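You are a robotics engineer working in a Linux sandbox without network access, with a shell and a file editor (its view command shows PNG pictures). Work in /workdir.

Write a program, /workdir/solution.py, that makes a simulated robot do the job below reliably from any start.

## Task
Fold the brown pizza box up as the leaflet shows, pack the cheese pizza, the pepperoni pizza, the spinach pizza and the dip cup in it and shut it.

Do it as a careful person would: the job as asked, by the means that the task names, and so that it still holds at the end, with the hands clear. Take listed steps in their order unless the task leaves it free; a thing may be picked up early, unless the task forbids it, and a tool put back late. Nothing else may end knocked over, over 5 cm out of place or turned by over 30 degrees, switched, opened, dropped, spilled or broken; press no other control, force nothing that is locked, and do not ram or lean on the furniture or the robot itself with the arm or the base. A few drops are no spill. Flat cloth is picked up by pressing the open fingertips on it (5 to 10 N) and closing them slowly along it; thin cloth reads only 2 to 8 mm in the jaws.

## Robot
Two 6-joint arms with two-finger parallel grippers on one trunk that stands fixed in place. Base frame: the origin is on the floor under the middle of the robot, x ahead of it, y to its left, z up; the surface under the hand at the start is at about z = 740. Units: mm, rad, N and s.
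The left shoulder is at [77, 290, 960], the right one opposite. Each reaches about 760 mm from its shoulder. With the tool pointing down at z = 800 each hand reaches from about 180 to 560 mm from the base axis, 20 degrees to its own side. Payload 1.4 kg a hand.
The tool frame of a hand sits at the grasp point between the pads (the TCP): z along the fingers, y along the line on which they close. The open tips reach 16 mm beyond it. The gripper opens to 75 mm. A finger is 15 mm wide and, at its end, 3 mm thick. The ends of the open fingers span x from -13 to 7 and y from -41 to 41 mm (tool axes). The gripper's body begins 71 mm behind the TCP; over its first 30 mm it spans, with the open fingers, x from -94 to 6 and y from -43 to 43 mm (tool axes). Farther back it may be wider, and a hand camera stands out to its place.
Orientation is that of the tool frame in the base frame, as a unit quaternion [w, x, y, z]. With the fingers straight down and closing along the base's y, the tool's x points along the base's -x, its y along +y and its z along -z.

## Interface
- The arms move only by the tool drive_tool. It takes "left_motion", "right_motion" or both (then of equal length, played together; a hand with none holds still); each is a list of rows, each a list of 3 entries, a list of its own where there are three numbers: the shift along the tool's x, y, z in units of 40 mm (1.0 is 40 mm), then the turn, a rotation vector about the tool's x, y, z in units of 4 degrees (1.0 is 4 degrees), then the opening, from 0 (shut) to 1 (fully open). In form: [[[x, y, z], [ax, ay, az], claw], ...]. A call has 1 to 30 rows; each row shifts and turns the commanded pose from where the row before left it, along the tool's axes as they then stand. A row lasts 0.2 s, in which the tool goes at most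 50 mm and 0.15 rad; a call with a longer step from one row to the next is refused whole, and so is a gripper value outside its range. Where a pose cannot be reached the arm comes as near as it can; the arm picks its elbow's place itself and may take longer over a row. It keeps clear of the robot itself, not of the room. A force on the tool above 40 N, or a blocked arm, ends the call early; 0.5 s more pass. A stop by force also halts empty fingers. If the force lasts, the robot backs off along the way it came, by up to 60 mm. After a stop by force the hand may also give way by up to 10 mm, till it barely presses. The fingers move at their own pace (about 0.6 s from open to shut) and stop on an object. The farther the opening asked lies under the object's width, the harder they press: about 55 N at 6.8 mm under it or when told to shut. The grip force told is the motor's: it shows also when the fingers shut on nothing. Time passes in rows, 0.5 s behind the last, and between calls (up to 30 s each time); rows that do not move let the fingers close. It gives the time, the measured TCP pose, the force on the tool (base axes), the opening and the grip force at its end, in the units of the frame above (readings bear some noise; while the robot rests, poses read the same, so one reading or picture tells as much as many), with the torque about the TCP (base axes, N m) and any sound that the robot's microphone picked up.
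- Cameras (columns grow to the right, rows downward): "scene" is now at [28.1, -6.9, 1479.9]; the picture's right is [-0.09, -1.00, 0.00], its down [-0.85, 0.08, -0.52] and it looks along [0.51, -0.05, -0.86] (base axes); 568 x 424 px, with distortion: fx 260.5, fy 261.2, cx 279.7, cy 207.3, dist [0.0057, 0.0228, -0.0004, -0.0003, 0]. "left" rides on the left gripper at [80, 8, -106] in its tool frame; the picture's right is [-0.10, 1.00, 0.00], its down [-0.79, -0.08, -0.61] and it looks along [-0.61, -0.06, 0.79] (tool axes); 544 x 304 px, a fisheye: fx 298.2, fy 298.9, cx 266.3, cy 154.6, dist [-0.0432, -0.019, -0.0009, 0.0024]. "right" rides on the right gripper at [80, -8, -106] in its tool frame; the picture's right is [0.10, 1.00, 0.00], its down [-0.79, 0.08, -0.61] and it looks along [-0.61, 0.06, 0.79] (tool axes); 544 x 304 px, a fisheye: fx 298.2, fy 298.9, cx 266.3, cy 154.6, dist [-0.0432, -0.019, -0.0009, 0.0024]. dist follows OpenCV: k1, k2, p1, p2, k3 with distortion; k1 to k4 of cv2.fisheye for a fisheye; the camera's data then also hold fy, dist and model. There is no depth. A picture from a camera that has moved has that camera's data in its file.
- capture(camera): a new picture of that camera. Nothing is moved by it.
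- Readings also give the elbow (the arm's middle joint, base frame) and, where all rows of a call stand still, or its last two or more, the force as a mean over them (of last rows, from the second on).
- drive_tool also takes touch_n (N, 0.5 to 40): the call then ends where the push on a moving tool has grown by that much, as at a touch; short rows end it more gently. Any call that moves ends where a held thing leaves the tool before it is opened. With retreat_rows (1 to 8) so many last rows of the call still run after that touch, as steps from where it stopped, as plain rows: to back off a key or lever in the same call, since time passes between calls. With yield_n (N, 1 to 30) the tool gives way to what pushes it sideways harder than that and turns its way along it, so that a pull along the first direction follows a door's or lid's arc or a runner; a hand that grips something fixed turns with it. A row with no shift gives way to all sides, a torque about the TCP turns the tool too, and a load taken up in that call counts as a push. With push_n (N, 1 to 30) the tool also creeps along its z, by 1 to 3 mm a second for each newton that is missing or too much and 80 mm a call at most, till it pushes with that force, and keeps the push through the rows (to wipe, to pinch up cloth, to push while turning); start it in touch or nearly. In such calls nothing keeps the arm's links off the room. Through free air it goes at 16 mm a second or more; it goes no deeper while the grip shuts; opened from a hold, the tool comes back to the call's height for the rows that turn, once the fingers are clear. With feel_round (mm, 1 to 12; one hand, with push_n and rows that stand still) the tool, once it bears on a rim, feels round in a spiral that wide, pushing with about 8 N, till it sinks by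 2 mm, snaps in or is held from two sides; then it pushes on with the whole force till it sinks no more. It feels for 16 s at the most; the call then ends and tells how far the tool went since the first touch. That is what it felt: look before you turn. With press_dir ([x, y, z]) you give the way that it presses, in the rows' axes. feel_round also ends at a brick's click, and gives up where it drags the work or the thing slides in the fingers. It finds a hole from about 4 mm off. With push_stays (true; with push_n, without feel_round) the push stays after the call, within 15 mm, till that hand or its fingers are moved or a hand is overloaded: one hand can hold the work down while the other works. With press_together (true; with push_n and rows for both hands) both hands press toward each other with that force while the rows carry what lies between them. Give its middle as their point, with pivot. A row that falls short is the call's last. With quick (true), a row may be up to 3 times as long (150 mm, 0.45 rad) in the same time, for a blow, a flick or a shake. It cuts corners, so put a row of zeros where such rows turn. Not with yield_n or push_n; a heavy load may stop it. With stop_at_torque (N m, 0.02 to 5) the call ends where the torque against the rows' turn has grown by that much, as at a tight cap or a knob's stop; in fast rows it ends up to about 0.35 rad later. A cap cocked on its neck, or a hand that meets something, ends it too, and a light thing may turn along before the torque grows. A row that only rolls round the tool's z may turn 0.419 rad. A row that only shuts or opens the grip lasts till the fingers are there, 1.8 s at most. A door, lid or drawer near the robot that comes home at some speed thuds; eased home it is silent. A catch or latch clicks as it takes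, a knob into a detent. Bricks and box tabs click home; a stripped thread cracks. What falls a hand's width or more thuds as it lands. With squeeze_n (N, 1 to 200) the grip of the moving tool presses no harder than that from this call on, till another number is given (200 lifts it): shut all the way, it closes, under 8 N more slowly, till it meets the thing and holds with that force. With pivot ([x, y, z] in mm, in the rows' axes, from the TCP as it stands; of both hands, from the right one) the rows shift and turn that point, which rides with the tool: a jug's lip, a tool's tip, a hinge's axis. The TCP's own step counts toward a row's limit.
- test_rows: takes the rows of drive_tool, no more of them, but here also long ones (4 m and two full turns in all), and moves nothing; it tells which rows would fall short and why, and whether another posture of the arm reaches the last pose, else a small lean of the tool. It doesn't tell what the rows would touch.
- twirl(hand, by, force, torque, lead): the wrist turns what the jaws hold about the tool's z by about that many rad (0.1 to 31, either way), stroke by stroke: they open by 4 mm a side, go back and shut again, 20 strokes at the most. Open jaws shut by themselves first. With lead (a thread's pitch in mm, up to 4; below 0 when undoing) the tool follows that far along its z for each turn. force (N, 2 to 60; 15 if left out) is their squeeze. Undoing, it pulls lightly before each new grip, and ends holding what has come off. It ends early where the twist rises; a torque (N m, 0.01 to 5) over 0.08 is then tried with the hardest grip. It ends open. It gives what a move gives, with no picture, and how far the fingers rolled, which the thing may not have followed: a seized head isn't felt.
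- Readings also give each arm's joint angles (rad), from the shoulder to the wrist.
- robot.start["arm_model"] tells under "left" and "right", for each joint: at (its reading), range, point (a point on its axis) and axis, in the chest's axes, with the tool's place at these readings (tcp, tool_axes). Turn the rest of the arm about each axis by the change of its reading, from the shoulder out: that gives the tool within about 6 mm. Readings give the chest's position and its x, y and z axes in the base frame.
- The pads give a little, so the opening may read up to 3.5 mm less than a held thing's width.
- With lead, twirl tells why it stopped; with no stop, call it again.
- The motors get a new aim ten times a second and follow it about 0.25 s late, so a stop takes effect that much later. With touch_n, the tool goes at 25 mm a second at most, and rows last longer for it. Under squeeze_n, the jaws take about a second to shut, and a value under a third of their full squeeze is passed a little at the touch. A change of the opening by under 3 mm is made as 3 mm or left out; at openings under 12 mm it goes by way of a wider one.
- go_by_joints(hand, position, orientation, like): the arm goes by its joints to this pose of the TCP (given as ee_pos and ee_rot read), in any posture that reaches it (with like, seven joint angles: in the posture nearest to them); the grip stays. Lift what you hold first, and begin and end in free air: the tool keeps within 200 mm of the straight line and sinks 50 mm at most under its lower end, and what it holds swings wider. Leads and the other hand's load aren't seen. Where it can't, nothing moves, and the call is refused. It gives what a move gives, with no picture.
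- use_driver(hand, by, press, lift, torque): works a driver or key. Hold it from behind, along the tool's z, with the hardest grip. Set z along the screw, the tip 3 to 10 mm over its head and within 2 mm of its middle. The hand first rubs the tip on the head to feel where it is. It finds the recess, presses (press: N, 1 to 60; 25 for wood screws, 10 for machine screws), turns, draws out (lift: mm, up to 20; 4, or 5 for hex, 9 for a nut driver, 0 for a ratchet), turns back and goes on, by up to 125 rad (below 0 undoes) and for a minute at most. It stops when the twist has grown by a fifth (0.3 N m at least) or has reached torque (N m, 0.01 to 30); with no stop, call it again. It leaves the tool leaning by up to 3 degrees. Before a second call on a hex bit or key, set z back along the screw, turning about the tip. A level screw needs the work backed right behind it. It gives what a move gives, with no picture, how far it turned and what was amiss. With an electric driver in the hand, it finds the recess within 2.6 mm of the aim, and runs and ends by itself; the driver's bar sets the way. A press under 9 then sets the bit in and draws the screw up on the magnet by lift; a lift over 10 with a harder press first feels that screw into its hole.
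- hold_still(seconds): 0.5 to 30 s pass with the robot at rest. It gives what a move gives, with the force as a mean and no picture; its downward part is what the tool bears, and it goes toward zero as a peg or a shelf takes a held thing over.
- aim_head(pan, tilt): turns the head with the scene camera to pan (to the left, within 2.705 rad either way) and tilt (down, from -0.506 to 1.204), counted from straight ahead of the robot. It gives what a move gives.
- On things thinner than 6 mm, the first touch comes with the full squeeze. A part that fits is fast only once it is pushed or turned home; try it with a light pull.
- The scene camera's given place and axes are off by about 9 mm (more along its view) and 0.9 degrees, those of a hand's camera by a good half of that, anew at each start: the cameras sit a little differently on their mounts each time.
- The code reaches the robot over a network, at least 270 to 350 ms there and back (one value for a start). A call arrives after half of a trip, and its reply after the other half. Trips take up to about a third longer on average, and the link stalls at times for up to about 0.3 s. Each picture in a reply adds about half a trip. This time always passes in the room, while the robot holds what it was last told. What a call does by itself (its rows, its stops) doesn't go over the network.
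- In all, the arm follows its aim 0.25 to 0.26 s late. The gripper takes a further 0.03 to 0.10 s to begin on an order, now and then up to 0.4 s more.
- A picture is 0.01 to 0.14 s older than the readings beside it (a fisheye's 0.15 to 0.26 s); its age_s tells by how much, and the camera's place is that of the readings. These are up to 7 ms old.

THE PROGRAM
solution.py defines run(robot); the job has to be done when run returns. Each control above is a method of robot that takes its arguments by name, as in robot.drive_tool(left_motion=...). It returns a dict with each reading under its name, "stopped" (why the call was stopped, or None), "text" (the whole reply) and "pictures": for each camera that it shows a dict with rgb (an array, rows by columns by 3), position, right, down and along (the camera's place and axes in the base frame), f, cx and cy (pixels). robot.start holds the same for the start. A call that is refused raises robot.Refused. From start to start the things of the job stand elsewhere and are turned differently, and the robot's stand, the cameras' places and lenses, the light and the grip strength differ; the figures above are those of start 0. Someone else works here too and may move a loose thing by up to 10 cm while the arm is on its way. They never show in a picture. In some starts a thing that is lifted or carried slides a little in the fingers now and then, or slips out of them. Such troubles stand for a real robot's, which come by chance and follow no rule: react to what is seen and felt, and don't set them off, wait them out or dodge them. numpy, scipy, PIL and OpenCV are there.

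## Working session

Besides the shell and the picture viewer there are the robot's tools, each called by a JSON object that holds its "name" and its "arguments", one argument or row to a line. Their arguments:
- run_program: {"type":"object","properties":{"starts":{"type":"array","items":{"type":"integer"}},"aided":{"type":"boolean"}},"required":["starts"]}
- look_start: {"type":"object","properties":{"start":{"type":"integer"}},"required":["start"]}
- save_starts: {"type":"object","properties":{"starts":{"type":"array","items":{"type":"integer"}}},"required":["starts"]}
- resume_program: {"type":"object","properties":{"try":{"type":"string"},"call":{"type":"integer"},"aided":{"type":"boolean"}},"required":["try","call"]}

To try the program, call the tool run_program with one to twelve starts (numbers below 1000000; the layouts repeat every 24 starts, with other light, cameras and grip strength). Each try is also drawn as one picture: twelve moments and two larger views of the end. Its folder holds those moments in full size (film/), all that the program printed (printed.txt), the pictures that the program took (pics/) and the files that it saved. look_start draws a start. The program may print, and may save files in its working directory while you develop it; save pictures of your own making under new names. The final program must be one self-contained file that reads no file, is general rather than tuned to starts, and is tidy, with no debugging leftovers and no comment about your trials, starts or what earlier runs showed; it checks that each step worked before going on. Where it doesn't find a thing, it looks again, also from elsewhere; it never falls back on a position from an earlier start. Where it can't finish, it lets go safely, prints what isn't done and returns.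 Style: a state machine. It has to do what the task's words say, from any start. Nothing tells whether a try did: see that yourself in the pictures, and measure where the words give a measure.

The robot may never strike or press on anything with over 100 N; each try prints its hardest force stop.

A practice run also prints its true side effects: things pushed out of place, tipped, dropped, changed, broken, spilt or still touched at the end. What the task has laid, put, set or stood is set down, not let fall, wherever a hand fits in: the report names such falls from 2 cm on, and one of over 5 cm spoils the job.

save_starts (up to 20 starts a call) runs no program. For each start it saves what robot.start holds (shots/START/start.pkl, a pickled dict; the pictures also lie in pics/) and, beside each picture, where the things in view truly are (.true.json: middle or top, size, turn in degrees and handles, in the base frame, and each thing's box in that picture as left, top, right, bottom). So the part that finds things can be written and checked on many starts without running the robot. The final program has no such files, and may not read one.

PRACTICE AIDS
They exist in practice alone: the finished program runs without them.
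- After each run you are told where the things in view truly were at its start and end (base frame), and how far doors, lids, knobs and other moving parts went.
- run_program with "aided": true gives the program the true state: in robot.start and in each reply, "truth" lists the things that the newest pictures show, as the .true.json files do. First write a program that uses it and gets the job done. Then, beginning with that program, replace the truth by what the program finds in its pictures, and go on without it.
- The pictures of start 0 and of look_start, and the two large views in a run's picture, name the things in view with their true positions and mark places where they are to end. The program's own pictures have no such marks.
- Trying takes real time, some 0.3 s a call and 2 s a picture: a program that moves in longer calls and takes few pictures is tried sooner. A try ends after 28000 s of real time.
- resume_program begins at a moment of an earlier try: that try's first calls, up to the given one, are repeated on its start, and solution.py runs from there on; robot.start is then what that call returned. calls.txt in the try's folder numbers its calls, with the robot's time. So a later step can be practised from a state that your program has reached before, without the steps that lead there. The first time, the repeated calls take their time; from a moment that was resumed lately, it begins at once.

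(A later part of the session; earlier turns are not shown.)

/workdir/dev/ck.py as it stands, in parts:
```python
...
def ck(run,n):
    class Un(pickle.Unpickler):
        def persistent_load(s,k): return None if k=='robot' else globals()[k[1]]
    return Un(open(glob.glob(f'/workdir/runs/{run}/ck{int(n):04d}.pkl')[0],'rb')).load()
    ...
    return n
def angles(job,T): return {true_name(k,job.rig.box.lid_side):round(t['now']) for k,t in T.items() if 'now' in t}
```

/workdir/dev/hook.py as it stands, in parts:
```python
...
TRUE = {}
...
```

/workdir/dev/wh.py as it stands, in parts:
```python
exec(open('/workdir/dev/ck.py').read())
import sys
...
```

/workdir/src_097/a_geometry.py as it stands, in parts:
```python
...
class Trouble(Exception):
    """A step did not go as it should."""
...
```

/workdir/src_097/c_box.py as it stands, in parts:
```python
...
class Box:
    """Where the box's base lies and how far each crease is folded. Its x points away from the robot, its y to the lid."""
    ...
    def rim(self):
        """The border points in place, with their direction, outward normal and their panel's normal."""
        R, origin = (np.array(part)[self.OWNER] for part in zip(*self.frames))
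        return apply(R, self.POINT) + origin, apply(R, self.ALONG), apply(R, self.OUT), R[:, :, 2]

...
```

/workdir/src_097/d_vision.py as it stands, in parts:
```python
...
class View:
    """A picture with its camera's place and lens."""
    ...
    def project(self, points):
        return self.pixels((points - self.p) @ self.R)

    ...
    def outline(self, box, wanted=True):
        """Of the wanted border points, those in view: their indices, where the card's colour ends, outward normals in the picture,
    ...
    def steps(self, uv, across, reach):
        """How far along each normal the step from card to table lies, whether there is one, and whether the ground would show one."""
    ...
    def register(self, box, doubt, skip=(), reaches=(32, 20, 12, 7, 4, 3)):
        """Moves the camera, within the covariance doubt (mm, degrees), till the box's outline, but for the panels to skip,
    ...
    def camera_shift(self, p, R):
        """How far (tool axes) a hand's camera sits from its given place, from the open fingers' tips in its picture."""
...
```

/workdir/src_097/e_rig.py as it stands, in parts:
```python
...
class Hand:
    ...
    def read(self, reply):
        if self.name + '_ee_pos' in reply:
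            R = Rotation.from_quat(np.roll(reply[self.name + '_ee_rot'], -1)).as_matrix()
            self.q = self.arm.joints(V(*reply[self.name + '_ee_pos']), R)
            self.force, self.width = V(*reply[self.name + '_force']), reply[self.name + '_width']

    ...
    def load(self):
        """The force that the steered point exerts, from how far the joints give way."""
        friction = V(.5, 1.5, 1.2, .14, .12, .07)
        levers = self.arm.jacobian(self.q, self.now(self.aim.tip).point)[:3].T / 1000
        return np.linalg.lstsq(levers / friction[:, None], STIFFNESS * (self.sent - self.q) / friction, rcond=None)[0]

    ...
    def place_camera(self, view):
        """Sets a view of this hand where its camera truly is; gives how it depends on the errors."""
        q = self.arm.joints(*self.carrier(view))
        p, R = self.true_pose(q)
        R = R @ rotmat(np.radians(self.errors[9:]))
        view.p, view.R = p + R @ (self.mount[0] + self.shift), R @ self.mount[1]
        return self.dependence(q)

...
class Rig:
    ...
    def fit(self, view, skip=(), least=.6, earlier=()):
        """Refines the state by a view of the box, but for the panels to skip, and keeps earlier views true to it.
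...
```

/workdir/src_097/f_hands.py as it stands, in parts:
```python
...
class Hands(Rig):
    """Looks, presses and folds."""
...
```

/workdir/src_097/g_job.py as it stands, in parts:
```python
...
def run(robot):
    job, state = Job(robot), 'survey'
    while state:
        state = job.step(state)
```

```bash
cd /workdir; cat src/d_vision.py; cat dev/vv.py | head -40; ls runs/097_start2408/view00*; grep -n "fit hand" runs/097_start2411/detail.txt | head -96 | awk '{printf "%s ", $4} NR%12==0{print ""}'
```

```text
# ---------------------------------------------------------------- pictures

def sample(image, uv):
    """An image's values at a row or a table of places."""
    uv = np.asarray(uv, np.float32)
    if uv.ndim == 2:
        return sample(image, np.r_[uv, [(0, 0)]][None])[0, :-1]
    return cv2.remap(image, uv[..., 0], uv[..., 1], cv2.INTER_LINEAR, borderMode=cv2.BORDER_REPLICATE)


def is_green(log_rgb):
    red, green, blue = np.moveaxis(log_rgb, -1, 0)
    return (green - red > .11) & (green - blue > .05)


class View:
    """A picture with its camera's place and lens."""

    def __init__(self, picture):
        self.rgb = picture['rgb']
        self.p = V(*picture['position'])
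        self.R = Rotation.from_matrix(np.c_[picture['right'], picture['down'], picture['along']]).as_matrix()
        self.f, self.c = V(picture['f'], picture.get('fy', picture['f'])), V(picture['cx'], picture['cy'])
        self.dist, self.fisheye = V(*picture.get('dist', [0] * 5)), picture.get('model') == 'fisheye'
        rgb = cv2.GaussianBlur(self.rgb.astype(np.float32), (0, 0), .7) + 6
        self.brown, light = (rgb[..., 0] - rgb[..., 1]) / cv2.GaussianBlur(rgb[..., :2].mean(2), (0, 0), 4), np.log(rgb.mean(2))
        black = ((rgb.max(2) < 81) & (np.ptp(rgb, axis=2) < 14)).astype(np.uint8)
        self.hidden = cv2.dilate(cv2.morphologyEx(black, cv2.MORPH_OPEN, np.ones((4, 4))), np.ones((7, 7))).astype(np.float32)
        warm = np.log(rgb[..., 0] / rgb[..., 2]) - self.table_colour @ V(1, 0, -1)
        by_table = cv2.dilate(is_green(np.log(rgb)).astype(np.uint8), np.ones((5, 5)))
        self.card = np.clip(np.where(by_table, self.brown * 8 - .2, (warm - .37) * 10), -1, 1) * (1 - self.hidden)
        down, right = np.gradient(light)
        self.grain = cv2.GaussianBlur(np.dstack([right ** 2, 2 * right * down, down ** 2]), (0, 0), 1.5 if self.fisheye else .7)

    def pixels(self, points):
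        """Pixels of points given in the camera's axes."""
        k, xy = self.dist, points[..., :2]
        if self.fisheye:
            r = norm(xy) + 1e-9
            angle = np.minimum(np.arctan2(r, points[..., 2]), 1.45)
            return xy * (angle * np.polyval([*k[3::-1], 1], angle ** 2) / r)[..., None] * self.f + self.c
        xy = xy / np.maximum(points[..., 2:], 1e-3)
        r2 = (xy ** 2).sum(-1)[..., None]
        slant = 2 * xy * (xy @ k[3:1:-1])[..., None] + r2 * k[3:1:-1]
        return (xy * np.polyval([k[4], k[1], k[0], 1], r2) + slant) * self.f + self.c

    def project(self, points):
        return self.pixels((points - self.p) @ self.R)

    def rays(self, uv):
        K = V([self.f[0], 0, self.c[0]], [0, self.f[1], self.c[1]], [0, 0, 1])
        undo = cv2.fisheye.undistortPoints if self.fisheye else cv2.undistortPoints
        xy = undo(np.asarray(uv, float).reshape(-1, 1, 2), K, self.dist[:4] if self.fisheye else self.dist)[:, 0]
        return unit(np.c_[xy, np.ones(len(xy))]) @ self.R.T

    def on_level(self, points, z):
        """Where the rays through these points meet that level."""
        ray = points - self.p
        return self.p + ray * (z - self.p[2]) / np.minimum(ray[..., 2:], -1e-3)

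    def anchor(self, old, new):
        """Moves the camera along with the box, where that turns out to lie elsewhere."""
        turn = rot(Z, new.yaw - old.yaw)
        self.p, self.R = new.centre + turn @ (self.p - old.centre), turn @ self.R

    def shows(self, points, margin=4):
        uv = self.project(points)
        ahead = unit(points - self.p) @ self.R[:, 2] > .3
        return ahead & (uv > margin).all(-1) & (uv < V(*self.rgb.shape[1::-1]) - 1 - margin).all(-1)

    @cached_property
    def table_colour(self):
        shown = np.log(self.rgb + 12.)
        green = is_green(shown)
        return np.median(shown[green] if green.any() else shown[0], 0)

    def colours(self, points):
        """Redness, blueness and brightness at these points: logarithms, counted from those of the table."""
        shown = np.log(sample(self.rgb, self.project(points)) + 12.) - self.table_colour
        return (shown @ V([1, 0, 0], [-1, -1, 1], [0, 1, 0])).astype(np.float32)

    def outline(self, box, wanted=True):
        """Of the wanted border points, those in view: their indices, where the card's colour ends, outward normals in the picture,
        and whether card lies behind them. A cut face in view is dark, so the colour ends short of it."""
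        index = np.flatnonzero(wanted & self.shows(box.rim[0]))
        point, along, out, normal = (part[index] for part in box.rim)
        ray = unit(point - self.p)
        away = unit(np.cross(along, ray))
        away *= np.sign((away * out).sum(1))[:, None]
        face = np.sign((away * normal).sum(1)) * np.where(box.CUT[index] & ((out * ray).sum(1) < 0), -.5, 1)
        point = point + normal * face[:, None] * CARD / 2
        uv = self.project(point)
        across = unit(self.project(point + along) - uv)[:, ::-1] * [1, -1]
        across *= np.sign((across * (self.project(point + away) - uv)).sum(1))[:, None]
        before, *behind = box.hits(self.p, point + V(0, 1.5, 5)[:, None, None] * away, box.OWNER[index])
        seen = (before > .985) & (abs((along * ray).sum(1)) < .95) & (sample(self.hidden, uv) == 0)
        return index[seen], point[seen], across[seen], np.isfinite(behind).any(0)[seen]

    def unclaimed(self, box, moving):
        """The pixels that are away from the cut edges that stay."""
        mask = np.ones(self.card.shape, np.float32)
        for u, v in self.project(self.outline(box, box.CUT & ~moving)[1]).round().astype(int):
            cv2.circle(mask, (u, v), 5 if self.fisheye else 1, 0, -1)
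        return mask

    def match(self, box, moving, unclaimed):
        """How well the box explains the picture: by the card that it covers, and by the moving cut edges,
        which show as a row of flutes where they face the camera and else as a line."""
        point, _, out, _ = box.rim
        uv, mask = self.project(point), np.zeros(self.card.shape, np.uint8)
        for i in range(len(NAMES)):
            cv2.fillPoly(mask, [(uv[box.OWNER == i] * 8).round().astype(np.int32)], 1, shift=3)
        index, _, across, _ = self.outline(box, box.CUT & moving)
        fluted = (out * unit(self.p - point)).sum(1)[index, None] > .4
        u, v = np.moveaxis([across, np.where(fluted & self.fisheye, across[:, ::-1] * [1, -1], across)], -1, 0)
        sharp = np.sqrt(abs((sample(self.grain, uv[index]) * np.dstack([u * u, u * v, v * v])).sum(-1)))
        cell = norm(box.centre - self.p) / self.f[0] / 4
        return self.card[mask > 0].sum() * cell ** 2 + (np.minimum(sharp / .08, 1.5) - .4).mean(0) @ sample(unclaimed, uv[index])

    def shows_undone(self, box, name):
        """Whether the picture is better explained with that crease all but flat."""
        moving = box.carried([name])
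        mask = self.unclaimed(box, moving)
        return self.match(box.folded({name: 8}), moving, mask) > self.match(box, moving, mask) + 12

    def steps(self, uv, across, reach):
        """How far along each normal the step from card to table lies, whether there is one, and whether the ground would show one."""
        offsets = np.arange(-reach - 2, reach + 2.1, .5)
        line = uv[:, None] + across[:, None] * offsets[:, None]
        brown = np.mean([sample(self.brown, line + along * (across[:, None, ::-1] * [1, -1])) for along in (-2.5, 0, 2.5)], 0)
        offsets = offsets[4:-4]
        step = (brown[:, :-8] - brown[:, 8:]) * (sample(self.hidden, line[:, 4:-4]) == 0) * (brown[:, :-8] > 0)
        best = (step * (1 - .3 * (offsets / reach) ** 2)).argmax(1)
        top = step[np.arange(len(best)), best]
        weight = np.maximum(step - .6 * top[:, None], 0) * (abs(offsets - offsets[best][:, None]) < 3)
        found = (top > .13) & (best > 0) & (best < len(offsets) - 1)
        return (weight * offsets).sum(1) / (weight.sum(1) + 1e-9), found, found | (abs(brown[:, -1]) > .13)

    def register(self, box, doubt, skip=(), reaches=(32, 20, 12, 7, 4, 3)):
        """Moves the camera, within the covariance doubt (mm, degrees), till the box's outline, but for the panels to skip,
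        lies on the picture's. Gives the share of the outline that does, the camera's move and the doubt that is left."""
        p0, R0, move, prior = self.p, self.R, np.zeros(6), np.linalg.inv(doubt)
        for reach in reaches:
            _, point, across, backed = self.outline(box, ~box.carried(skip))
            point, across = point[~backed], across[~backed]
            if len(point) < 20:
                return 0., move, doubt
            offset, found, telling = self.steps(self.project(point), across, reach)
            goal = self.project(point) + across * offset[:, None]

            def miss(p, R):
                return ((self.pixels((point - p) @ R) - goal) * across).sum(1)

            for scale in np.maximum(reach * V(.6, .3, .2, .12), .5):
                error = miss(self.p, self.R)
                J = np.c_[(*(miss(self.p + axis, self.R) - error for axis in np.eye(3)),
                           *(10 * (miss(self.p, rot(axis, .1) @ self.R) - error) for axis in np.eye(3)))]
                weight = found / (1 + (error / scale) ** 2) ** 2 / (4 * scale ** 2)
                known = J.T @ (J * weight[:, None]) + prior
                move = move - np.linalg.solve(known, J.T @ (weight * error) + prior @ move)
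                self.p, self.R = p0 + move[:3], rotmat(np.radians(move[3:])) @ R0
        return (found & (abs(error) < 1.4)).sum() / max(telling.sum(), 20), move, np.linalg.inv(known)

    def camera_shift(self, p, R):
        """How far (tool axes) a hand's camera sits from its given place, from the open fingers' tips in its picture."""
        tips, seen = p + V([6, -39.5, 16], [6, 39.5, 16]) @ R.T, []
        for u, v in self.project(tips).round().astype(int):
            crop = cv2.resize(self.rgb[v - 22:v + 30, u - 26:u + 26].max(2), None, fx=4, fy=4, interpolation=cv2.INTER_CUBIC)
            finger, ground = np.percentile(crop[-40:], 8), np.percentile(crop[:100], 30)
            if ground - finger < 35:
                return None
            _, label, stats, _ = cv2.connectedComponentsWithStats((crop < .55 * finger + .45 * ground).astype(np.uint8))
            rows, columns = np.nonzero(label == 1 + stats[1:, cv2.CC_STAT_AREA].argmax())
            apex = columns[rows < rows.min() + 10]
            if rows.min() < 8 or np.ptp(apex) > 44:
                return None
            seen.append((u - 26.5 + (apex.mean() + .5) / 4, v - 22.5 + rows.min() / 4))
        across = [np.eye(3) - np.outer(ray, ray) for ray in self.rays(seen)]
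        return R.T @ (np.linalg.solve(sum(across), sum(A @ tip for A, tip in zip(across, tips))) - self.p)


def fold_to_fit(views, guesses, names, spreads=(25, 12, 6, 3, 1.5)):
    """The box, bred from the guesses by changing the named creases, that best explains the views."""
    chance, moving = np.random.default_rng(0), guesses[0].carried(names)
    angles = np.array([[box.angles[name] for name in names] for box in guesses])
    least, most = np.array([Box.range_of(name) for name in names]).T
    least, most = np.maximum(least, angles.min(0) - 35), np.minimum(most, angles.max(0) + 30)
    masks = [view.unclaimed(guesses[-1], moving) for view in views]

    def rated(tried):
        box = guesses[0].folded(dict(zip(names, tried)))
        odd = np.minimum(abs(tried - angles) / 6, 4).sum(1).min() + 100 * (box.rim[0][:, 2].min() < TABLE - 3)
        return sum(view.match(box, moving, mask) * (1 if view.fisheye else .5) for view, mask in zip(views, masks)) - odd, tried, box

    pool = [rated(tried) for tried in angles]
    for spread in spreads:
        for parent in itertools.islice(itertools.cycle(pool[:]), 24 * len(names) + 8):
            turns = chance.normal(0, spread, len(names)) * (chance.random(len(names)) < 1.7 / len(names))
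            turns[1:] -= turns[:-1] * (chance.random() < .35)
            pool.append(rated(np.clip(parent[1] + turns, least, most)))
        pool = sorted(pool, key=lambda entry: -entry[0])[:4]
    return pool[0][2]


class Plan:
    """The table from above, as a picture shows it."""
    CELL = 4.
    CORNER = V(100, -860)
    GRID = np.stack(np.meshgrid(np.arange(100, 1000, CELL), np.arange(-860, 860, CELL), [TABLE], indexing='ij'), -1)[:, :, 0]

    def __init__(self, view):
        self.view = view
        uv = view.project(self.GRID)
        self.rgb = sample(view.rgb, uv).astype(np.float32) + 6
        red, green, blue = np.moveaxis(np.log(self.rgb), -1, 0)
        self.green = is_green(np.log(self.rgb))
        self.card = (red - green > .06) & (red - blue > .3)
        self.bare = self.green | (red - green < .08) & (green < view.table_colour[1] - .1)

    def cells(self, points):
        """Row and column of points, with fractions."""
        return (points[..., :2] - self.CORNER) / self.CELL

    def shadow(self, box):
        """The cells that the box covers in the picture."""
        mask = np.zeros(self.green.shape, np.uint8)
        for (R, origin), (*_, corners) in zip(box.frames, PANELS.values()):
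            ground = self.view.on_level(origin + corners @ R[:, :2].T, TABLE)
            cv2.fillPoly(mask, [(self.cells(ground)[:, ::-1] * 8).round().astype(np.int32)], 1, shift=3)
        return mask

    def search(self, boxes, span):
        """Of these boxes, each shifted by up to span, the one that best fits the card on the table, and its score before it."""
        evidence = (self.card.astype(np.float32) - self.green) * (self.GRID[..., 0] > self.table_edge())
        n, best = int(span / self.CELL), (-np.inf, None)
        for box in boxes:
            inside = self.shadow(box)
            pattern = (inside - 1.5 * (cv2.dilate(inside, np.ones((9, 9))) - inside)).astype(np.float32)
            x, y, w, h = cv2.boundingRect((pattern != 0).astype(np.uint8))
            score = cv2.matchTemplate(np.pad(evidence, n)[y:y + h + 2 * n, x:x + w + 2 * n], pattern[y:y + h, x:x + w], cv2.TM_CCORR)
            shift = (V(*np.unravel_index(score.argmax(), score.shape)) - n) * self.CELL
            best = max(best, (score.max(), box.moved(*(box.centre[:2] + shift), box.yaw)), key=lambda pair: pair[0])
        return best

    def table_edge(self):
        """The x of the table top's near edge."""
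        bright = self.rgb[..., 1] > .7 * np.percentile(self.rgb[..., 1][self.green], 30)
        top = cv2.morphologyEx((self.green & bright).astype(np.uint8), cv2.MORPH_OPEN, np.ones((3, 9)))[:, abs(self.GRID[0, :, 1]) < 520]
        return self.CORNER[0] + (np.percentile(top.argmax(0)[top.any(0)], 30) - .5) * self.CELL

    def things(self, box, edge, size):
        """The cells of whatever else than the box is on the table and at least so many cells wide."""
        x, y = self.GRID[..., 0], self.GRID[..., 1]
        things = ~self.bare & (cv2.dilate(self.shadow(box), np.ones((5, 5))) == 0) & (x > edge + 12) & (abs(y) < 700)
        return cv2.morphologyEx(things.astype(np.uint8), cv2.MORPH_OPEN, np.ones((size, size)))

    def leaflet(self, box):
        """For each column, the least x of the leaflet's foot there and close by."""
        cells = cv2.dilate(self.things(box, 540, 31), np.ones((17, 17))) & self.things(box, 540, 4)
        cells = cv2.dilate(cells, np.ones((1, 17)))
        return np.where(cells.any(0), self.GRID[cells.argmax(0), 0, 0], 1000)

    def room(self, box, edge):
        """For each cell, the distance to the nearest thing on the table other than the box."""
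        return cv2.distanceTransform(1 - self.things(box, edge, 7), cv2.DIST_L2, 5) * self.CELL

    def boards(self, box, edge, feet):
        """Points all over what is on the table near these places."""
        cells = self.GRID[::3, ::3][self.things(box, edge, 9)[::3, ::3] > 0]
        return cells[cdist(cells, feet).min(1) < 80] if len(feet) else cells[:0]

    def board_under(self, box, edge, foot):
        """Points of the top of the board on which a thing stands, well inside its rim."""
        things = self.things(box, edge, 9)
        _, parts = cv2.connectedComponents(things)
        inside = (parts == parts[tuple(self.cells(foot).round().astype(int))]) & (cv2.erode(things, np.ones((11, 11))) > 0)
        return self.view.on_level(self.GRID[inside], TABLE + BOARD)
# vv.py run n... : hand views, small
import sys,pickle,glob,numpy as np,cv2
from PIL import Image
ims=[]
for n in sys.argv[2:]:
    r,n=n.split(':') if ':' in n else (sys.argv[1],n)
    im=pickle.load(open(f'/workdir/runs/{r}/view{int(n):04d}.pkl','rb'))['rgb']
    im=im[:304,:544] if im.shape[0]==304 else im[60:364,12:556]
    ims.append(cv2.resize(im,(408,228),interpolation=cv2.INTER_AREA))
c=min(len(ims),3); ims+=[ims[0]*0]*(-len(ims)%c)
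Image.fromarray(np.vstack([np.hstack(ims[i:i+c]) for i in range(0,len(ims),c)])).save('/tmp/m.png')
runs/097_start2408/view0006.pkl
runs/097_start2408/view0009.pkl
runs/097_start2408/view0012.pkl
runs/097_start2408/view0015.pkl
runs/097_start2408/view0018.pkl
runs/097_start2408/view0021.pkl
runs/097_start2408/view0024.pkl
runs/097_start2408/view0028.pkl
runs/097_start2408/view0031.pkl
runs/097_start2408/view0034.pkl
runs/097_start2408/view0037.pkl
runs/097_start2408/view0040.pkl
runs/097_start2408/view0043.pkl
runs/097_start2408/view0054.pkl
runs/097_start2408/view0057.pkl
runs/097_start2408/view0060.pkl
runs/097_start2408/view0063.pkl
runs/097_start2408/view0066.pkl
runs/097_start2408/view0069.pkl
runs/097_start2408/view0072.pkl
runs/097_start2408/view0076.pkl
runs/097_start2408/view0079.pkl
runs/097_start2408/view0082.pkl
runs/097_start2408/view0085.pkl
runs/097_start2408/view0088.pkl
runs/097_start2408/view0091.pkl
0.76 0.93 0.88 0.98 0.42 0.91 0.65 0.63 0.71 0.88 0.52 0.56 
0.82 0.92 0.88 0.98 0.41 0.88 0.68 0.63 0.97 0.88 0.51 0.56 
0.76 0.94 0.89 0.97 0.42 0.91 0.69 0.63 0.74 0.90 0.48 0.56 
0.77 0.93 0.87 0.99 0.41 0.91 0.66 0.63 0.90 0.93 0.57 0.57 
0.78 0.93 0.88 0.98 0.42 0.90 0.68 0.64 0.87 0.96 0.52 0.57 
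0.79 0.95 0.88 0.98 0.42 0.90 0.67 0.63 0.90 0.93 0.52 0.56 
0.77 0.93 0.87 0.96 0.55 0.90 0.65 0.63 0.85 0.96 0.53 0.57 
0.80 0.93 0.90 0.96 0.41 0.89 0.67 0.98 0.83 0.58 0.94 0.96 
```

```bash
cd /workdir; cat dev/ck.py; cat > dev/cv.py <<'E'
# cv.py run n... : calibration views with the outline registered from the TRUE pose; green found, red not
import sys,pickle,numpy as np,cv2,glob
from PIL import Image
exec(''.join(open(f).read() for f in sorted(glob.glob('/workdir/src/[a-d]_*.py'))))
ims=[]
for n in sys.argv[2:]:
    r,n=n.split(':') if ':' in n else (sys.argv[1],n)
    d=pickle.load(open(f'/workdir/runs/{r}/view{int(n):04d}.pkl','rb'))
    v=View(dict(rgb=d['rgb'],position=d['p'],right=d['R'][:,0],down=d['R'][:,1],along=d['R'][:,2],f=d['f'][0],fy=d['f'][1],cx=d['c'][0],cy=d['c'][1],dist=d['dist'],model='fisheye'))
    b=d['box']; box=Box(*b['centre'][:2],b['yaw'],b['lid_side'])
    uv0=v.project(box.rim[0])
    share,move,_=v.register(box,np.diag(np.repeat([15.,4],3)**2),(),(48,32,20,12,7,4,3))
    _,point,across,backed=v.outline(box); point,across=point[~backed],across[~backed]
    off,found,tell=v.steps(v.project(point),across,3)
    im=d['rgb'].copy()
    for (u,w) in uv0[::3]: cv2.circle(im,(int(u),int(w)),0,(255,255,255),-1)
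    for (u,w),f,t,o in zip(v.project(point),found,tell,off): cv2.circle(im,(int(u),int(w)),1,(0,255,0) if f and abs(o)<1.4 else (255,0,0) if t else (0,0,255),-1)
    cv2.putText(im,f'{n} {share:.2f}',(5,15),0,.5,(255,255,0),1); print(n,round(share,2),move.round(1))
    ims.append(im)
c=min(len(ims),2); ims+=[ims[0]*0]*(-len(ims)%c)
Image.fromarray(np.vstack([np.hstack(ims[i:i+c]) for i in range(0,len(ims),c)])).save('/tmp/m.png')
E
ls runs/097_start2411/view00* | head -14 | tr '\n' ' '; python3 dev/cv.py 097_start2408 28 37 40 43 097_start2411:28 097_start2411:31 097_start2411:40 097_start2411:43
```

```text
exec(open('/workdir/dev/off.py').read())
import io
def thing_named(n): return next(t for t in THINGS if t.name == n)
def ck(run,n):
    class Un(pickle.Unpickler):
        def persistent_load(s,k): return None if k=='robot' else globals()[k[1]]
    return Un(open(glob.glob(f'/workdir/runs/{run}/ck{int(n):04d}.pkl')[0],'rb')).load()
def true_name(n, side):
    n = n[16:].replace('lid wing', 'wing').replace('lid flap', 'flap')
    for a, b in (('left ', 'near '), ('right ', 'far '))  if side > 0 else (('left ', 'far '), ('right ', 'near ')):
        if n.startswith(a): return b + n[len(a):]
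    return n
def angles(job,T): return {true_name(k,job.rig.box.lid_side):round(t['now']) for k,t in T.items() if 'now' in t}
runs/097_start2411/view0007.pkl runs/097_start2411/view0010.pkl runs/097_start2411/view0013.pkl runs/097_start2411/view0016.pkl runs/097_start2411/view0019.pkl runs/097_start2411/view0022.pkl runs/097_start2411/view0025.pkl runs/097_start2411/view0029.pkl runs/097_start2411/view0032.pkl runs/097_start2411/view0035.pkl runs/097_start2411/view0038.pkl runs/097_start2411/view0041.pkl runs/097_start2411/view0044.pkl runs/097_start2411/view0055.pkl 28 0.57 [ 6.2  2.7 -6.3  1.6 -1.7  3.9]
37 0.71 [-0.3 10.4 -5.8 -0.5 -0.3  3.6]
40 0.73 [  3.8   5.4 -12.    1.3  -4.5   2.9]
43 0.73 [-10.5  -3.   -6.1   2.9  -3.    3.4]Traceback (most recent call last):
  File "/workdir/dev/cv.py", line 8, in <module>
    d=pickle.load(open(f'/workdir/runs/{r}/view{int(n):04d}.pkl','rb'))
                  ~~~~^^^^^^^^^^^^^^^^^^^^^^^^^^^^^^^^^^^^^^^^^^^^^^^^
FileNotFoundError: [Errno 2] No such file or directory: '/workdir/runs/097_start2411/view0028.pkl'
```

View /tmp/m.png

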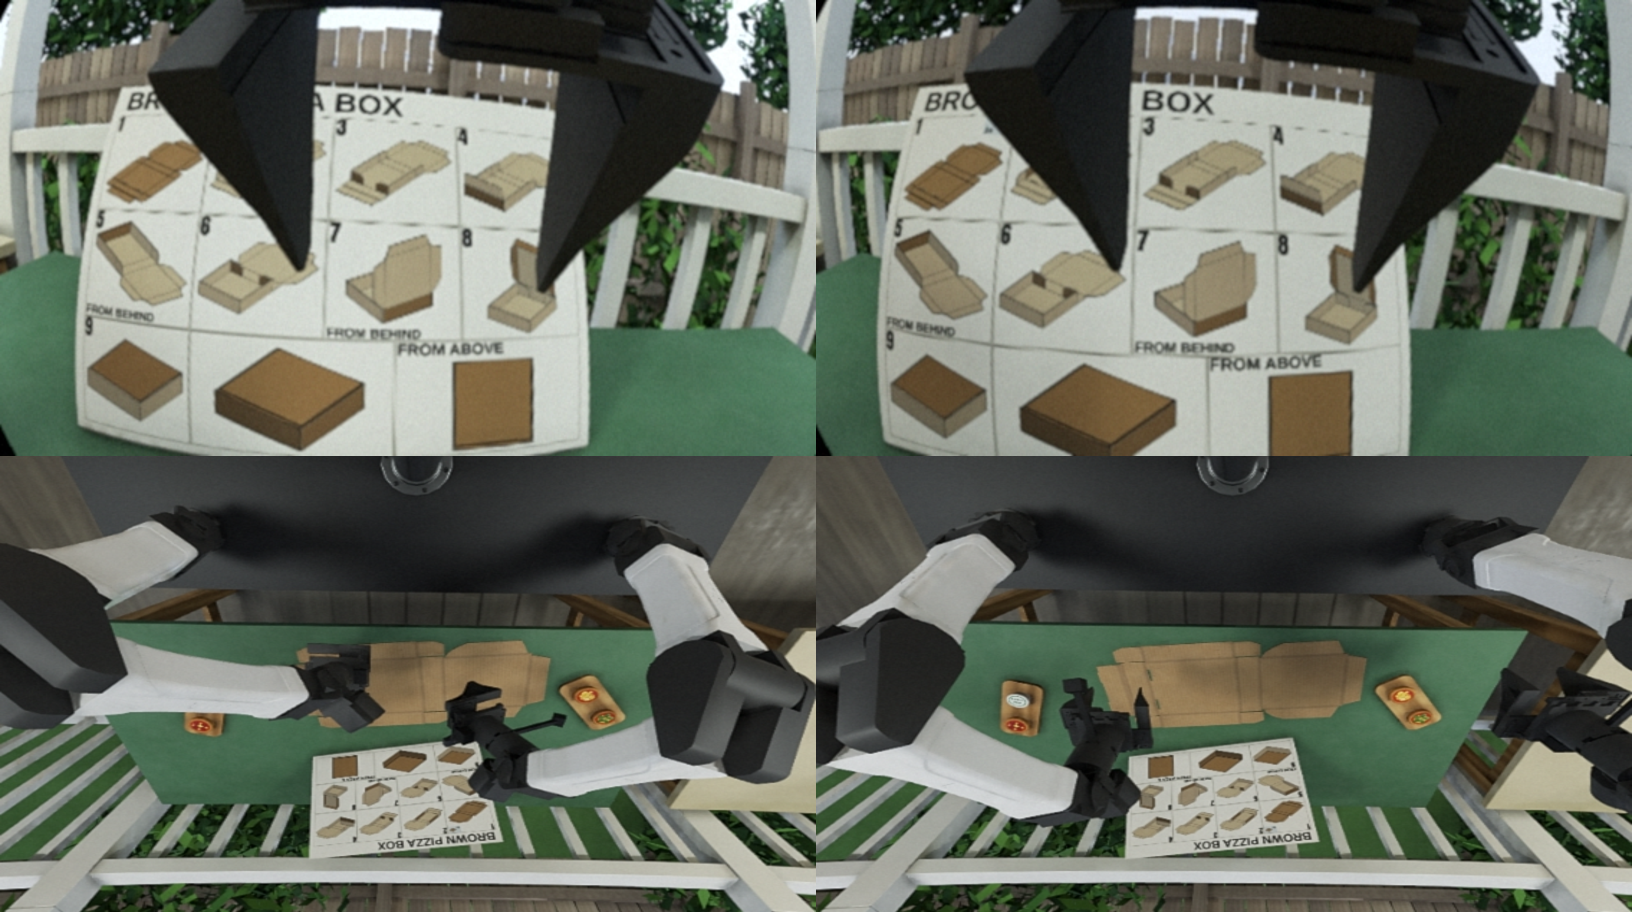

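```bash
cd /workdir; python3 dev/cv.py 097_start2408 28 37 40 43 097_start2411:29 097_start2411:32 097_start2411:41 097_start2411:44
```

```text
28 0.57 [ 6.2  2.7 -6.3  1.6 -1.7  3.9]
37 0.71 [-0.3 10.4 -5.8 -0.5 -0.3  3.6]
40 0.73 [  3.8   5.4 -12.    1.3  -4.5   2.9]
43 0.73 [-10.5  -3.   -6.1   2.9  -3.    3.4]
29 0.93 [17.4  8.4  1.6 -0.8  4.5  2.9]
32 0.99 [ 12.7 -20.3 -19.6  -6.5   2.2   3.4]
41 0.96 [ 22.2 -14.9  -2.9  -5.2   2.4   3.3]
44 0.96 [ 16.1 -19.7 -11.4  -5.3   2.7   3.3]
```

View /tmp/m.png

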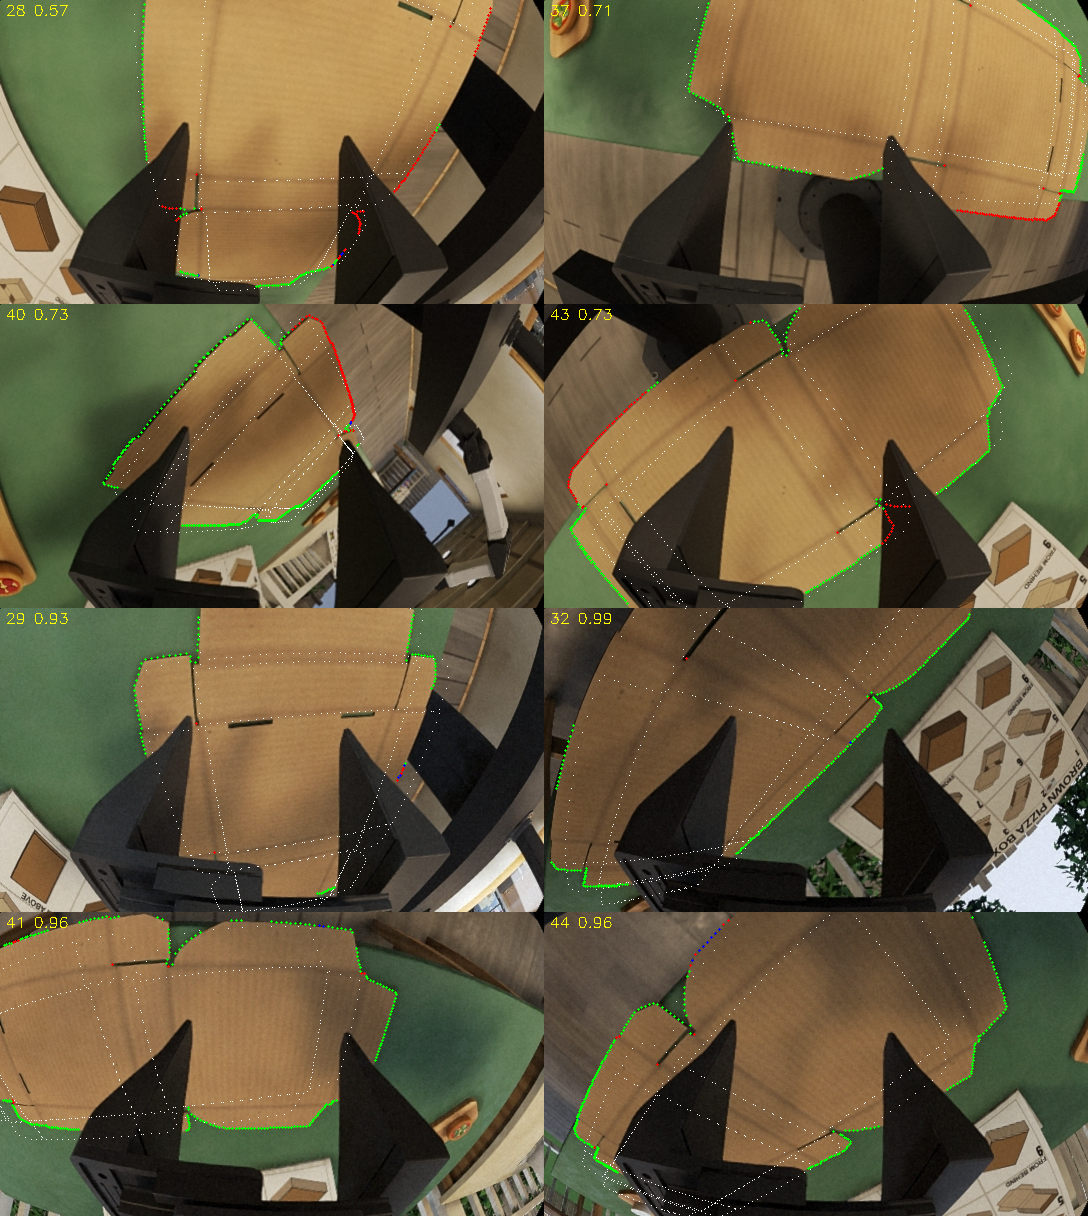

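```bash
cd /workdir; ls runs/097_start2411/ck00* runs/097_start2408/ck00*; cat dev/off.py | head -20; cat > dev/cal.py <<'E'
# cal.py run... : replay the first calibration
exec(open('/workdir/dev/ck.py').read())
def load(f):
    d=pickle.load(open(f,'rb'))
    v=View(dict(rgb=d['rgb'],position=d['p'],right=d['R'][:,0],down=d['R'][:,1],along=d['R'][:,2],f=d['f'][0],fy=d['f'][1],cx=d['c'][0],cy=d['c'][1],dist=d['dist'],model='fisheye' if d['fisheye'] else ''))
    v.depends,v.noise,v.given=d['depends'],d['noise'],(v.p,v.R); return v
def replay(run):
    n=int(sorted(glob.glob(f'/workdir/runs/{run}/ck*.pkl'))[0][-8:-4]); job,state,T=ck(run,n); rig=job.rig
    views=[load(f) for f in sorted(glob.glob(f'/workdir/runs/{run}/view*.pkl')) if int(f[-8:-4])>n][:13] if 0 else [load(f) for f in [f for f in sorted(glob.glob(f'/workdir/runs/{run}/view*.pkl')) if int(f[-8:-4])>n][:13]]
    views=[v for v in views if v.fisheye]; out=[]
    for hand,vs in zip(rig.hands,(views[:6],views[6:])):
        try: rig.adjust(hand,vs); ok='ok'
        except Trouble: ok='FAIL'
        out.append(f"{ok} "+' '.join(f'{v.share:.2f}' for v in vs)+(f' {hand.errors.round(1)}' if os.environ.get('V') else ''))
    print(run,*out,sep=' | ',flush=True)
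if not hasattr(Hands,'adjust'):
    def adjust(self,hand,views):
        shifts = [shift for view in views if (shift := hand.camera_shift(view)) is not None]
        hand.shift = np.median(shifts, 0) if shifts else hand.shift; n=0
        for view in views:
            hand.place_camera(view); n+=self.fit(view, least=.75)
        if n<4: raise Trouble('')
    Hands.adjust=adjust
import os
for r in sys.argv[1:]: replay(r)
E
V=1 OMP_NUM_THREADS=1 python3 dev/cal.py 097_start2411 097_start2408
```

```text
runs/097_start2408/ck0005.pkl
runs/097_start2408/ck0049.pkl
runs/097_start2408/ck0053.pkl
runs/097_start2408/ck0097.pkl
runs/097_start2411/ck0006.pkl
runs/097_start2411/ck0050.pkl
runs/097_start2411/ck0054.pkl
runs/097_start2411/ck0098.pkl
import json, glob, pickle, time, os
from PIL import Image
for f in sorted(glob.glob('/workdir/src/[a-z]_*.py')): exec(open(f).read())
np.set_printoptions(precision=1, suppress=True, linewidth=200)
def loadpic(f):
    d=json.load(open(f.replace('.png','.json'))); d['rgb']=np.array(Image.open(f).convert('RGB')); return d
def start(s): return pickle.load(open(f'/workdir/shots/{s}/start.pkl','rb'))
def truth(s):
    th={}
    for c in ['scene','left','right']:
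        for t in json.load(open(f'/workdir/shots/{s}/pics/000_{c}.true.json'))['things']: th[t['name']]=t
    return th
def truebox(t):
    y=t['yaw']; return Box(*t['centre'][:2],y,1) if abs(y)<90 else Box(*t['centre'][:2],y%360-180,-1)
def draw(v,box,sc=2):
    im=cv2.resize(v.rgb,None,fx=sc,fy=sc,interpolation=cv2.INTER_CUBIC); idx,pt,n,backed=v.outline(box); uv=v.project(pt)
    for p,k in zip(uv,backed): cv2.circle(im,(int((p[0]+.5)*sc),int((p[1]+.5)*sc)),1,(0,255,255) if k else (255,0,255),-1)
    return im
def tile(ims,cols,f='/tmp/m.png'):
    ims=list(ims); h=max(i.shape[0] for i in ims); w=max(i.shape[1] for i in ims); W=np.zeros((h*((len(ims)+cols-1)//cols),w*cols,3),np.uint8)Traceback (most recent call last):
  File "/workdir/dev/cal.py", line 25, in <module>
    for r in sys.argv[1:]: replay(r)
             ^^^
NameError: name 'sys' is not defined. Did you forget to import 'sys'?
```

```bash
cd /workdir; sed -i '2i import sys' dev/cal.py; V=1 OMP_NUM_THREADS=1 python3 dev/cal.py 097_start2411 097_start2408; python3 - <<'E'
exec(open('/workdir/dev/ck.py').read())
import re
for r in sorted(glob.glob('/workdir/runs/09[17]_start*')):
    f=sorted(glob.glob(r+'/ck*.pkl'))
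    job,st,T=ck(r.split('/')[-1],f[-1][-8:-4])
    print(r[-13:],*[h.errors.round(1) for h in job.rig.hands])
E
```

```text
097_start2411 | ok 0.76 0.93 0.88 0.98 0.42 0.91 [ 0.2 -0.1  0.5 -1.9 -0.3  5.6 -2.  -2.   2.   0.3 -0.3  0.2] | FAIL 0.65 0.63 0.71 0.88 0.52 0.56 [ 0.3  1.   0.1  3.7  0.7 -2.4  9.   4.7 -1.5 -0.2  0.1 -0.1]
097_start2408 | ok 0.88 0.80 0.91 0.91 0.97 0.65 [-0.1 -0.1  0.4 -0.5 -0.8  0.9  1.3 -1.1  1.7 -0.8  0.3 -0.1] | FAIL 0.57 0.90 0.89 0.70 0.73 0.71 [ 0.  -0.1  0.4 -1.5 -0.3 -4.3 -1.5  3.8  0.1 -0.1  0.1 -0. ]
091_start1200 [-0.5  0.3  0.6 -3.6 -0.6  2.3 -3.1 -3.6  4.8 -0.4  0.1 -0.1] [ 0.   0.   0.2  1.2  3.   1.1  6.9  3.7 -1.6 -0.2  0.  -0.6]
091_start1202 [-0.8  0.2  0.4  0.8 -1.9  0.4  1.1 -4.6  1.3 -0.1  0.  -0.2] [ 0.3 -0.2  0.1  0.5  1.8  1.1 -5.8  2.  -2.7 -0.2  0.7  0.5]
091_start1205 [ 0.5  0.1  1.   0.9 -0.  -0.8  2.1  1.4  2.2 -0.4 -0.2 -0.1] [ 0.1  0.3  0.6  0.5  0.3  0.8  0.6  3.4  2.1 -0.1  0.3 -0.2]
091_start1206 [ 0.2 -0.1  0.2 -0.9  1.3  2.8 -6.1  0.6 -0.4  0.3 -0.5 -0.4] [-0.9  0.9 -0.2  3.3 -1.   4.4  6.3 -0.7  1.1  0.1 -0.4 -0.2]
091_start1208 [ 0.  -0.2  0.7 -0.7 -0.8  1.2  1.1  0.6  0.4 -0.3  0.  -0.3] [ 0.2  0.2  0.2 -1.7 -0.6 -5.  -2.4  2.8  0.9  0.   0.4 -0.2]
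091_start1209 [ 0.6  0.2  0.6  1.2  2.4  0.8  7.7 -0.8  0.7  0.3 -0.2  0. ] [-0.2  0.1  0.1 -0.1  0.6 -0.  -3.9 -1.4 -0.8  0.5  0.1 -0.4]
091_start1211 [-0.2  0.3  0.5 -2.1 -0.4  5.7 -9.2 -5.5  3.8  0.2 -0.3  0.2] [-1.   0.   1.   4.4 -0.3 -3.2 16.7  5.6 -1.2  0.2 -0.3 -0.2]
091_start1212 [-0.3  0.1  0.5 -1.8 -1.5 -0.3 -1.5 -2.6  2.6 -0.1 -0.  -0. ] [ 0.   0.9 -0.6  4.   1.5 -2.8 12.4  3.  -0.9  0.2  0.4 -0.6]
091_start1214 [ 0.3  0.2  0.9  2.2 -0.2  1.2  3.9 -0.6  0.7 -0.1 -0.1 -0. ] [-0.2  0.2  0.   2.3 -0.8 -1.2  1.7  0.5 -2.8  0.4  0.3 -0. ]
091_start1220 [ 0.6  0.6 -0.1  1.4  0.9 -2.4  2.2  1.3 -0.2 -0.2  0.3  0.2] [-0.4  0.1  0.7  1.7  0.9  1.7  4.3  0.   1.1  0.2  0.  -0.3]
091_start1222 [ 0.2  0.3  1.1 -2.4  0.9 -3.1 -1.7  1.1  5.4 -0.6  0.1 -0.4] [-0.3  0.3 -0.1 -0.4  0.9  2.3 -2.5  0.1 -0.2 -0.3  0.   0.1]
091_start1223 [-0.3  0.4  0.4  2.1 -1.5  0.2  2.7 -1.9  1.6 -0.2 -0.3  0.1] [-0.2  0.2  0.5  2.2  0.7 -1.   4.1  1.5 -1.1  0.3 -0.2 -0.7]
097_start2400 [-0.   0.3  0.4 -3.4 -0.7  2.7 -6.1 -3.9  4.1  0.3 -0.3 -0.4] [ 0.3  0.4 -0.3  1.2  2.9  1.3  4.2  5.3 -0.6  0.2 -0.6 -0.3]
097_start2402 [-0.7  0.3  0.   1.1 -2.   0.5  5.2 -3.2  0.  -0.   0.1 -0.2] [ 0.4  0.   0.2  0.4  1.8  1.2  0.9  2.3 -1.3 -0.   0.3  0.6]
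097_start2405 [ 0.3  0.4  0.9  0.8  0.2 -0.1  0.6 -0.4  3.5 -0.3 -0.5  0.1] [ 0.1  0.4  0.3  0.8  0.3  1.  -2.1  0.8  1.3  0.  -0.1 -0.4]
097_start2406 [ 0.3  0.1  0.2 -0.9  1.4  2.8 -5.6 -1.4  0.9 -0.8 -0.2 -0.4] [-0.8  1.3 -0.3  3.  -1.1  4.2  7.6 -0.6  2.9  0.2 -0.2  0.5]
097_start2408 [-0.   0.2  0.4 -0.8 -0.8  0.9  2.2 -3.6  2.3 -0.6  0.2 -0.4] [-0.1  0.1  0.5 -1.9 -0.6 -4.7 -1.5  2.7  1.2  0.1  0.1  0.1]
097_start2409 [ 0.9  0.3  0.1  1.7  2.3  0.7  7.3  1.5 -0.7  0.1 -0.1  0.1] [-0.1  0.6 -0.2 -0.   0.6 -0.2 -2.9  3.3  1.9 -0.2  0.2 -0.1]
097_start2411 [  0.1   0.2   0.2  -1.9  -0.1   5.7 -10.3  -2.2   1.8   0.3  -0.4   0. ] [-0.6  1.1  0.5  3.9 -0.2 -4.  13.8  0.9  3.2 -0.   0.1  0.2]
097_start2412 [-0.4  0.1  0.8 -2.  -1.4  0.6 -6.8 -0.8  3.5 -0.3 -0.2 -0.3] [-0.2  0.2  0.5  3.6  1.4 -2.5 10.   7.5 -0.7  0.5 -0.  -0.4]
097_start2414 [ 0.1  0.3  0.2  2.8 -0.1  1.2  1.5  0.5 -0.7 -0.1  0.2 -0.2] [-0.1  0.4  0.2  2.  -0.9 -2.1 -1.6  0.5 -0.5  0.1 -0.1  0.5]
097_start2420 [ 0.6  0.5  0.3  0.8  0.7 -1.7  0.6  1.3  0.5 -0.2 -0.5 -0.5] [-0.2  0.   0.3  1.9  0.8  0.7  0.1  3.3 -0.5  0.4  0.3  0.4]
097_start2422 [ 0.3  0.7 -0.2 -1.5  0.7 -3.3 -1.1  2.1  3.6  0.1 -0.7 -0.2] [-0.1  0.6 -0.3 -0.4  0.8  2.2  0.3 -1.3  1.1  0.2 -0.5 -0. ]
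097_start2423 [-0.2  0.4  0.4  2.  -1.1  0.5  4.8 -3.5  1.7  0.1  0.3 -0.1] [-0.1  0.3  0.3  2.3  0.7 -1.7  5.9  3.3 -0.6  0.4 -0.3  0.1]
```

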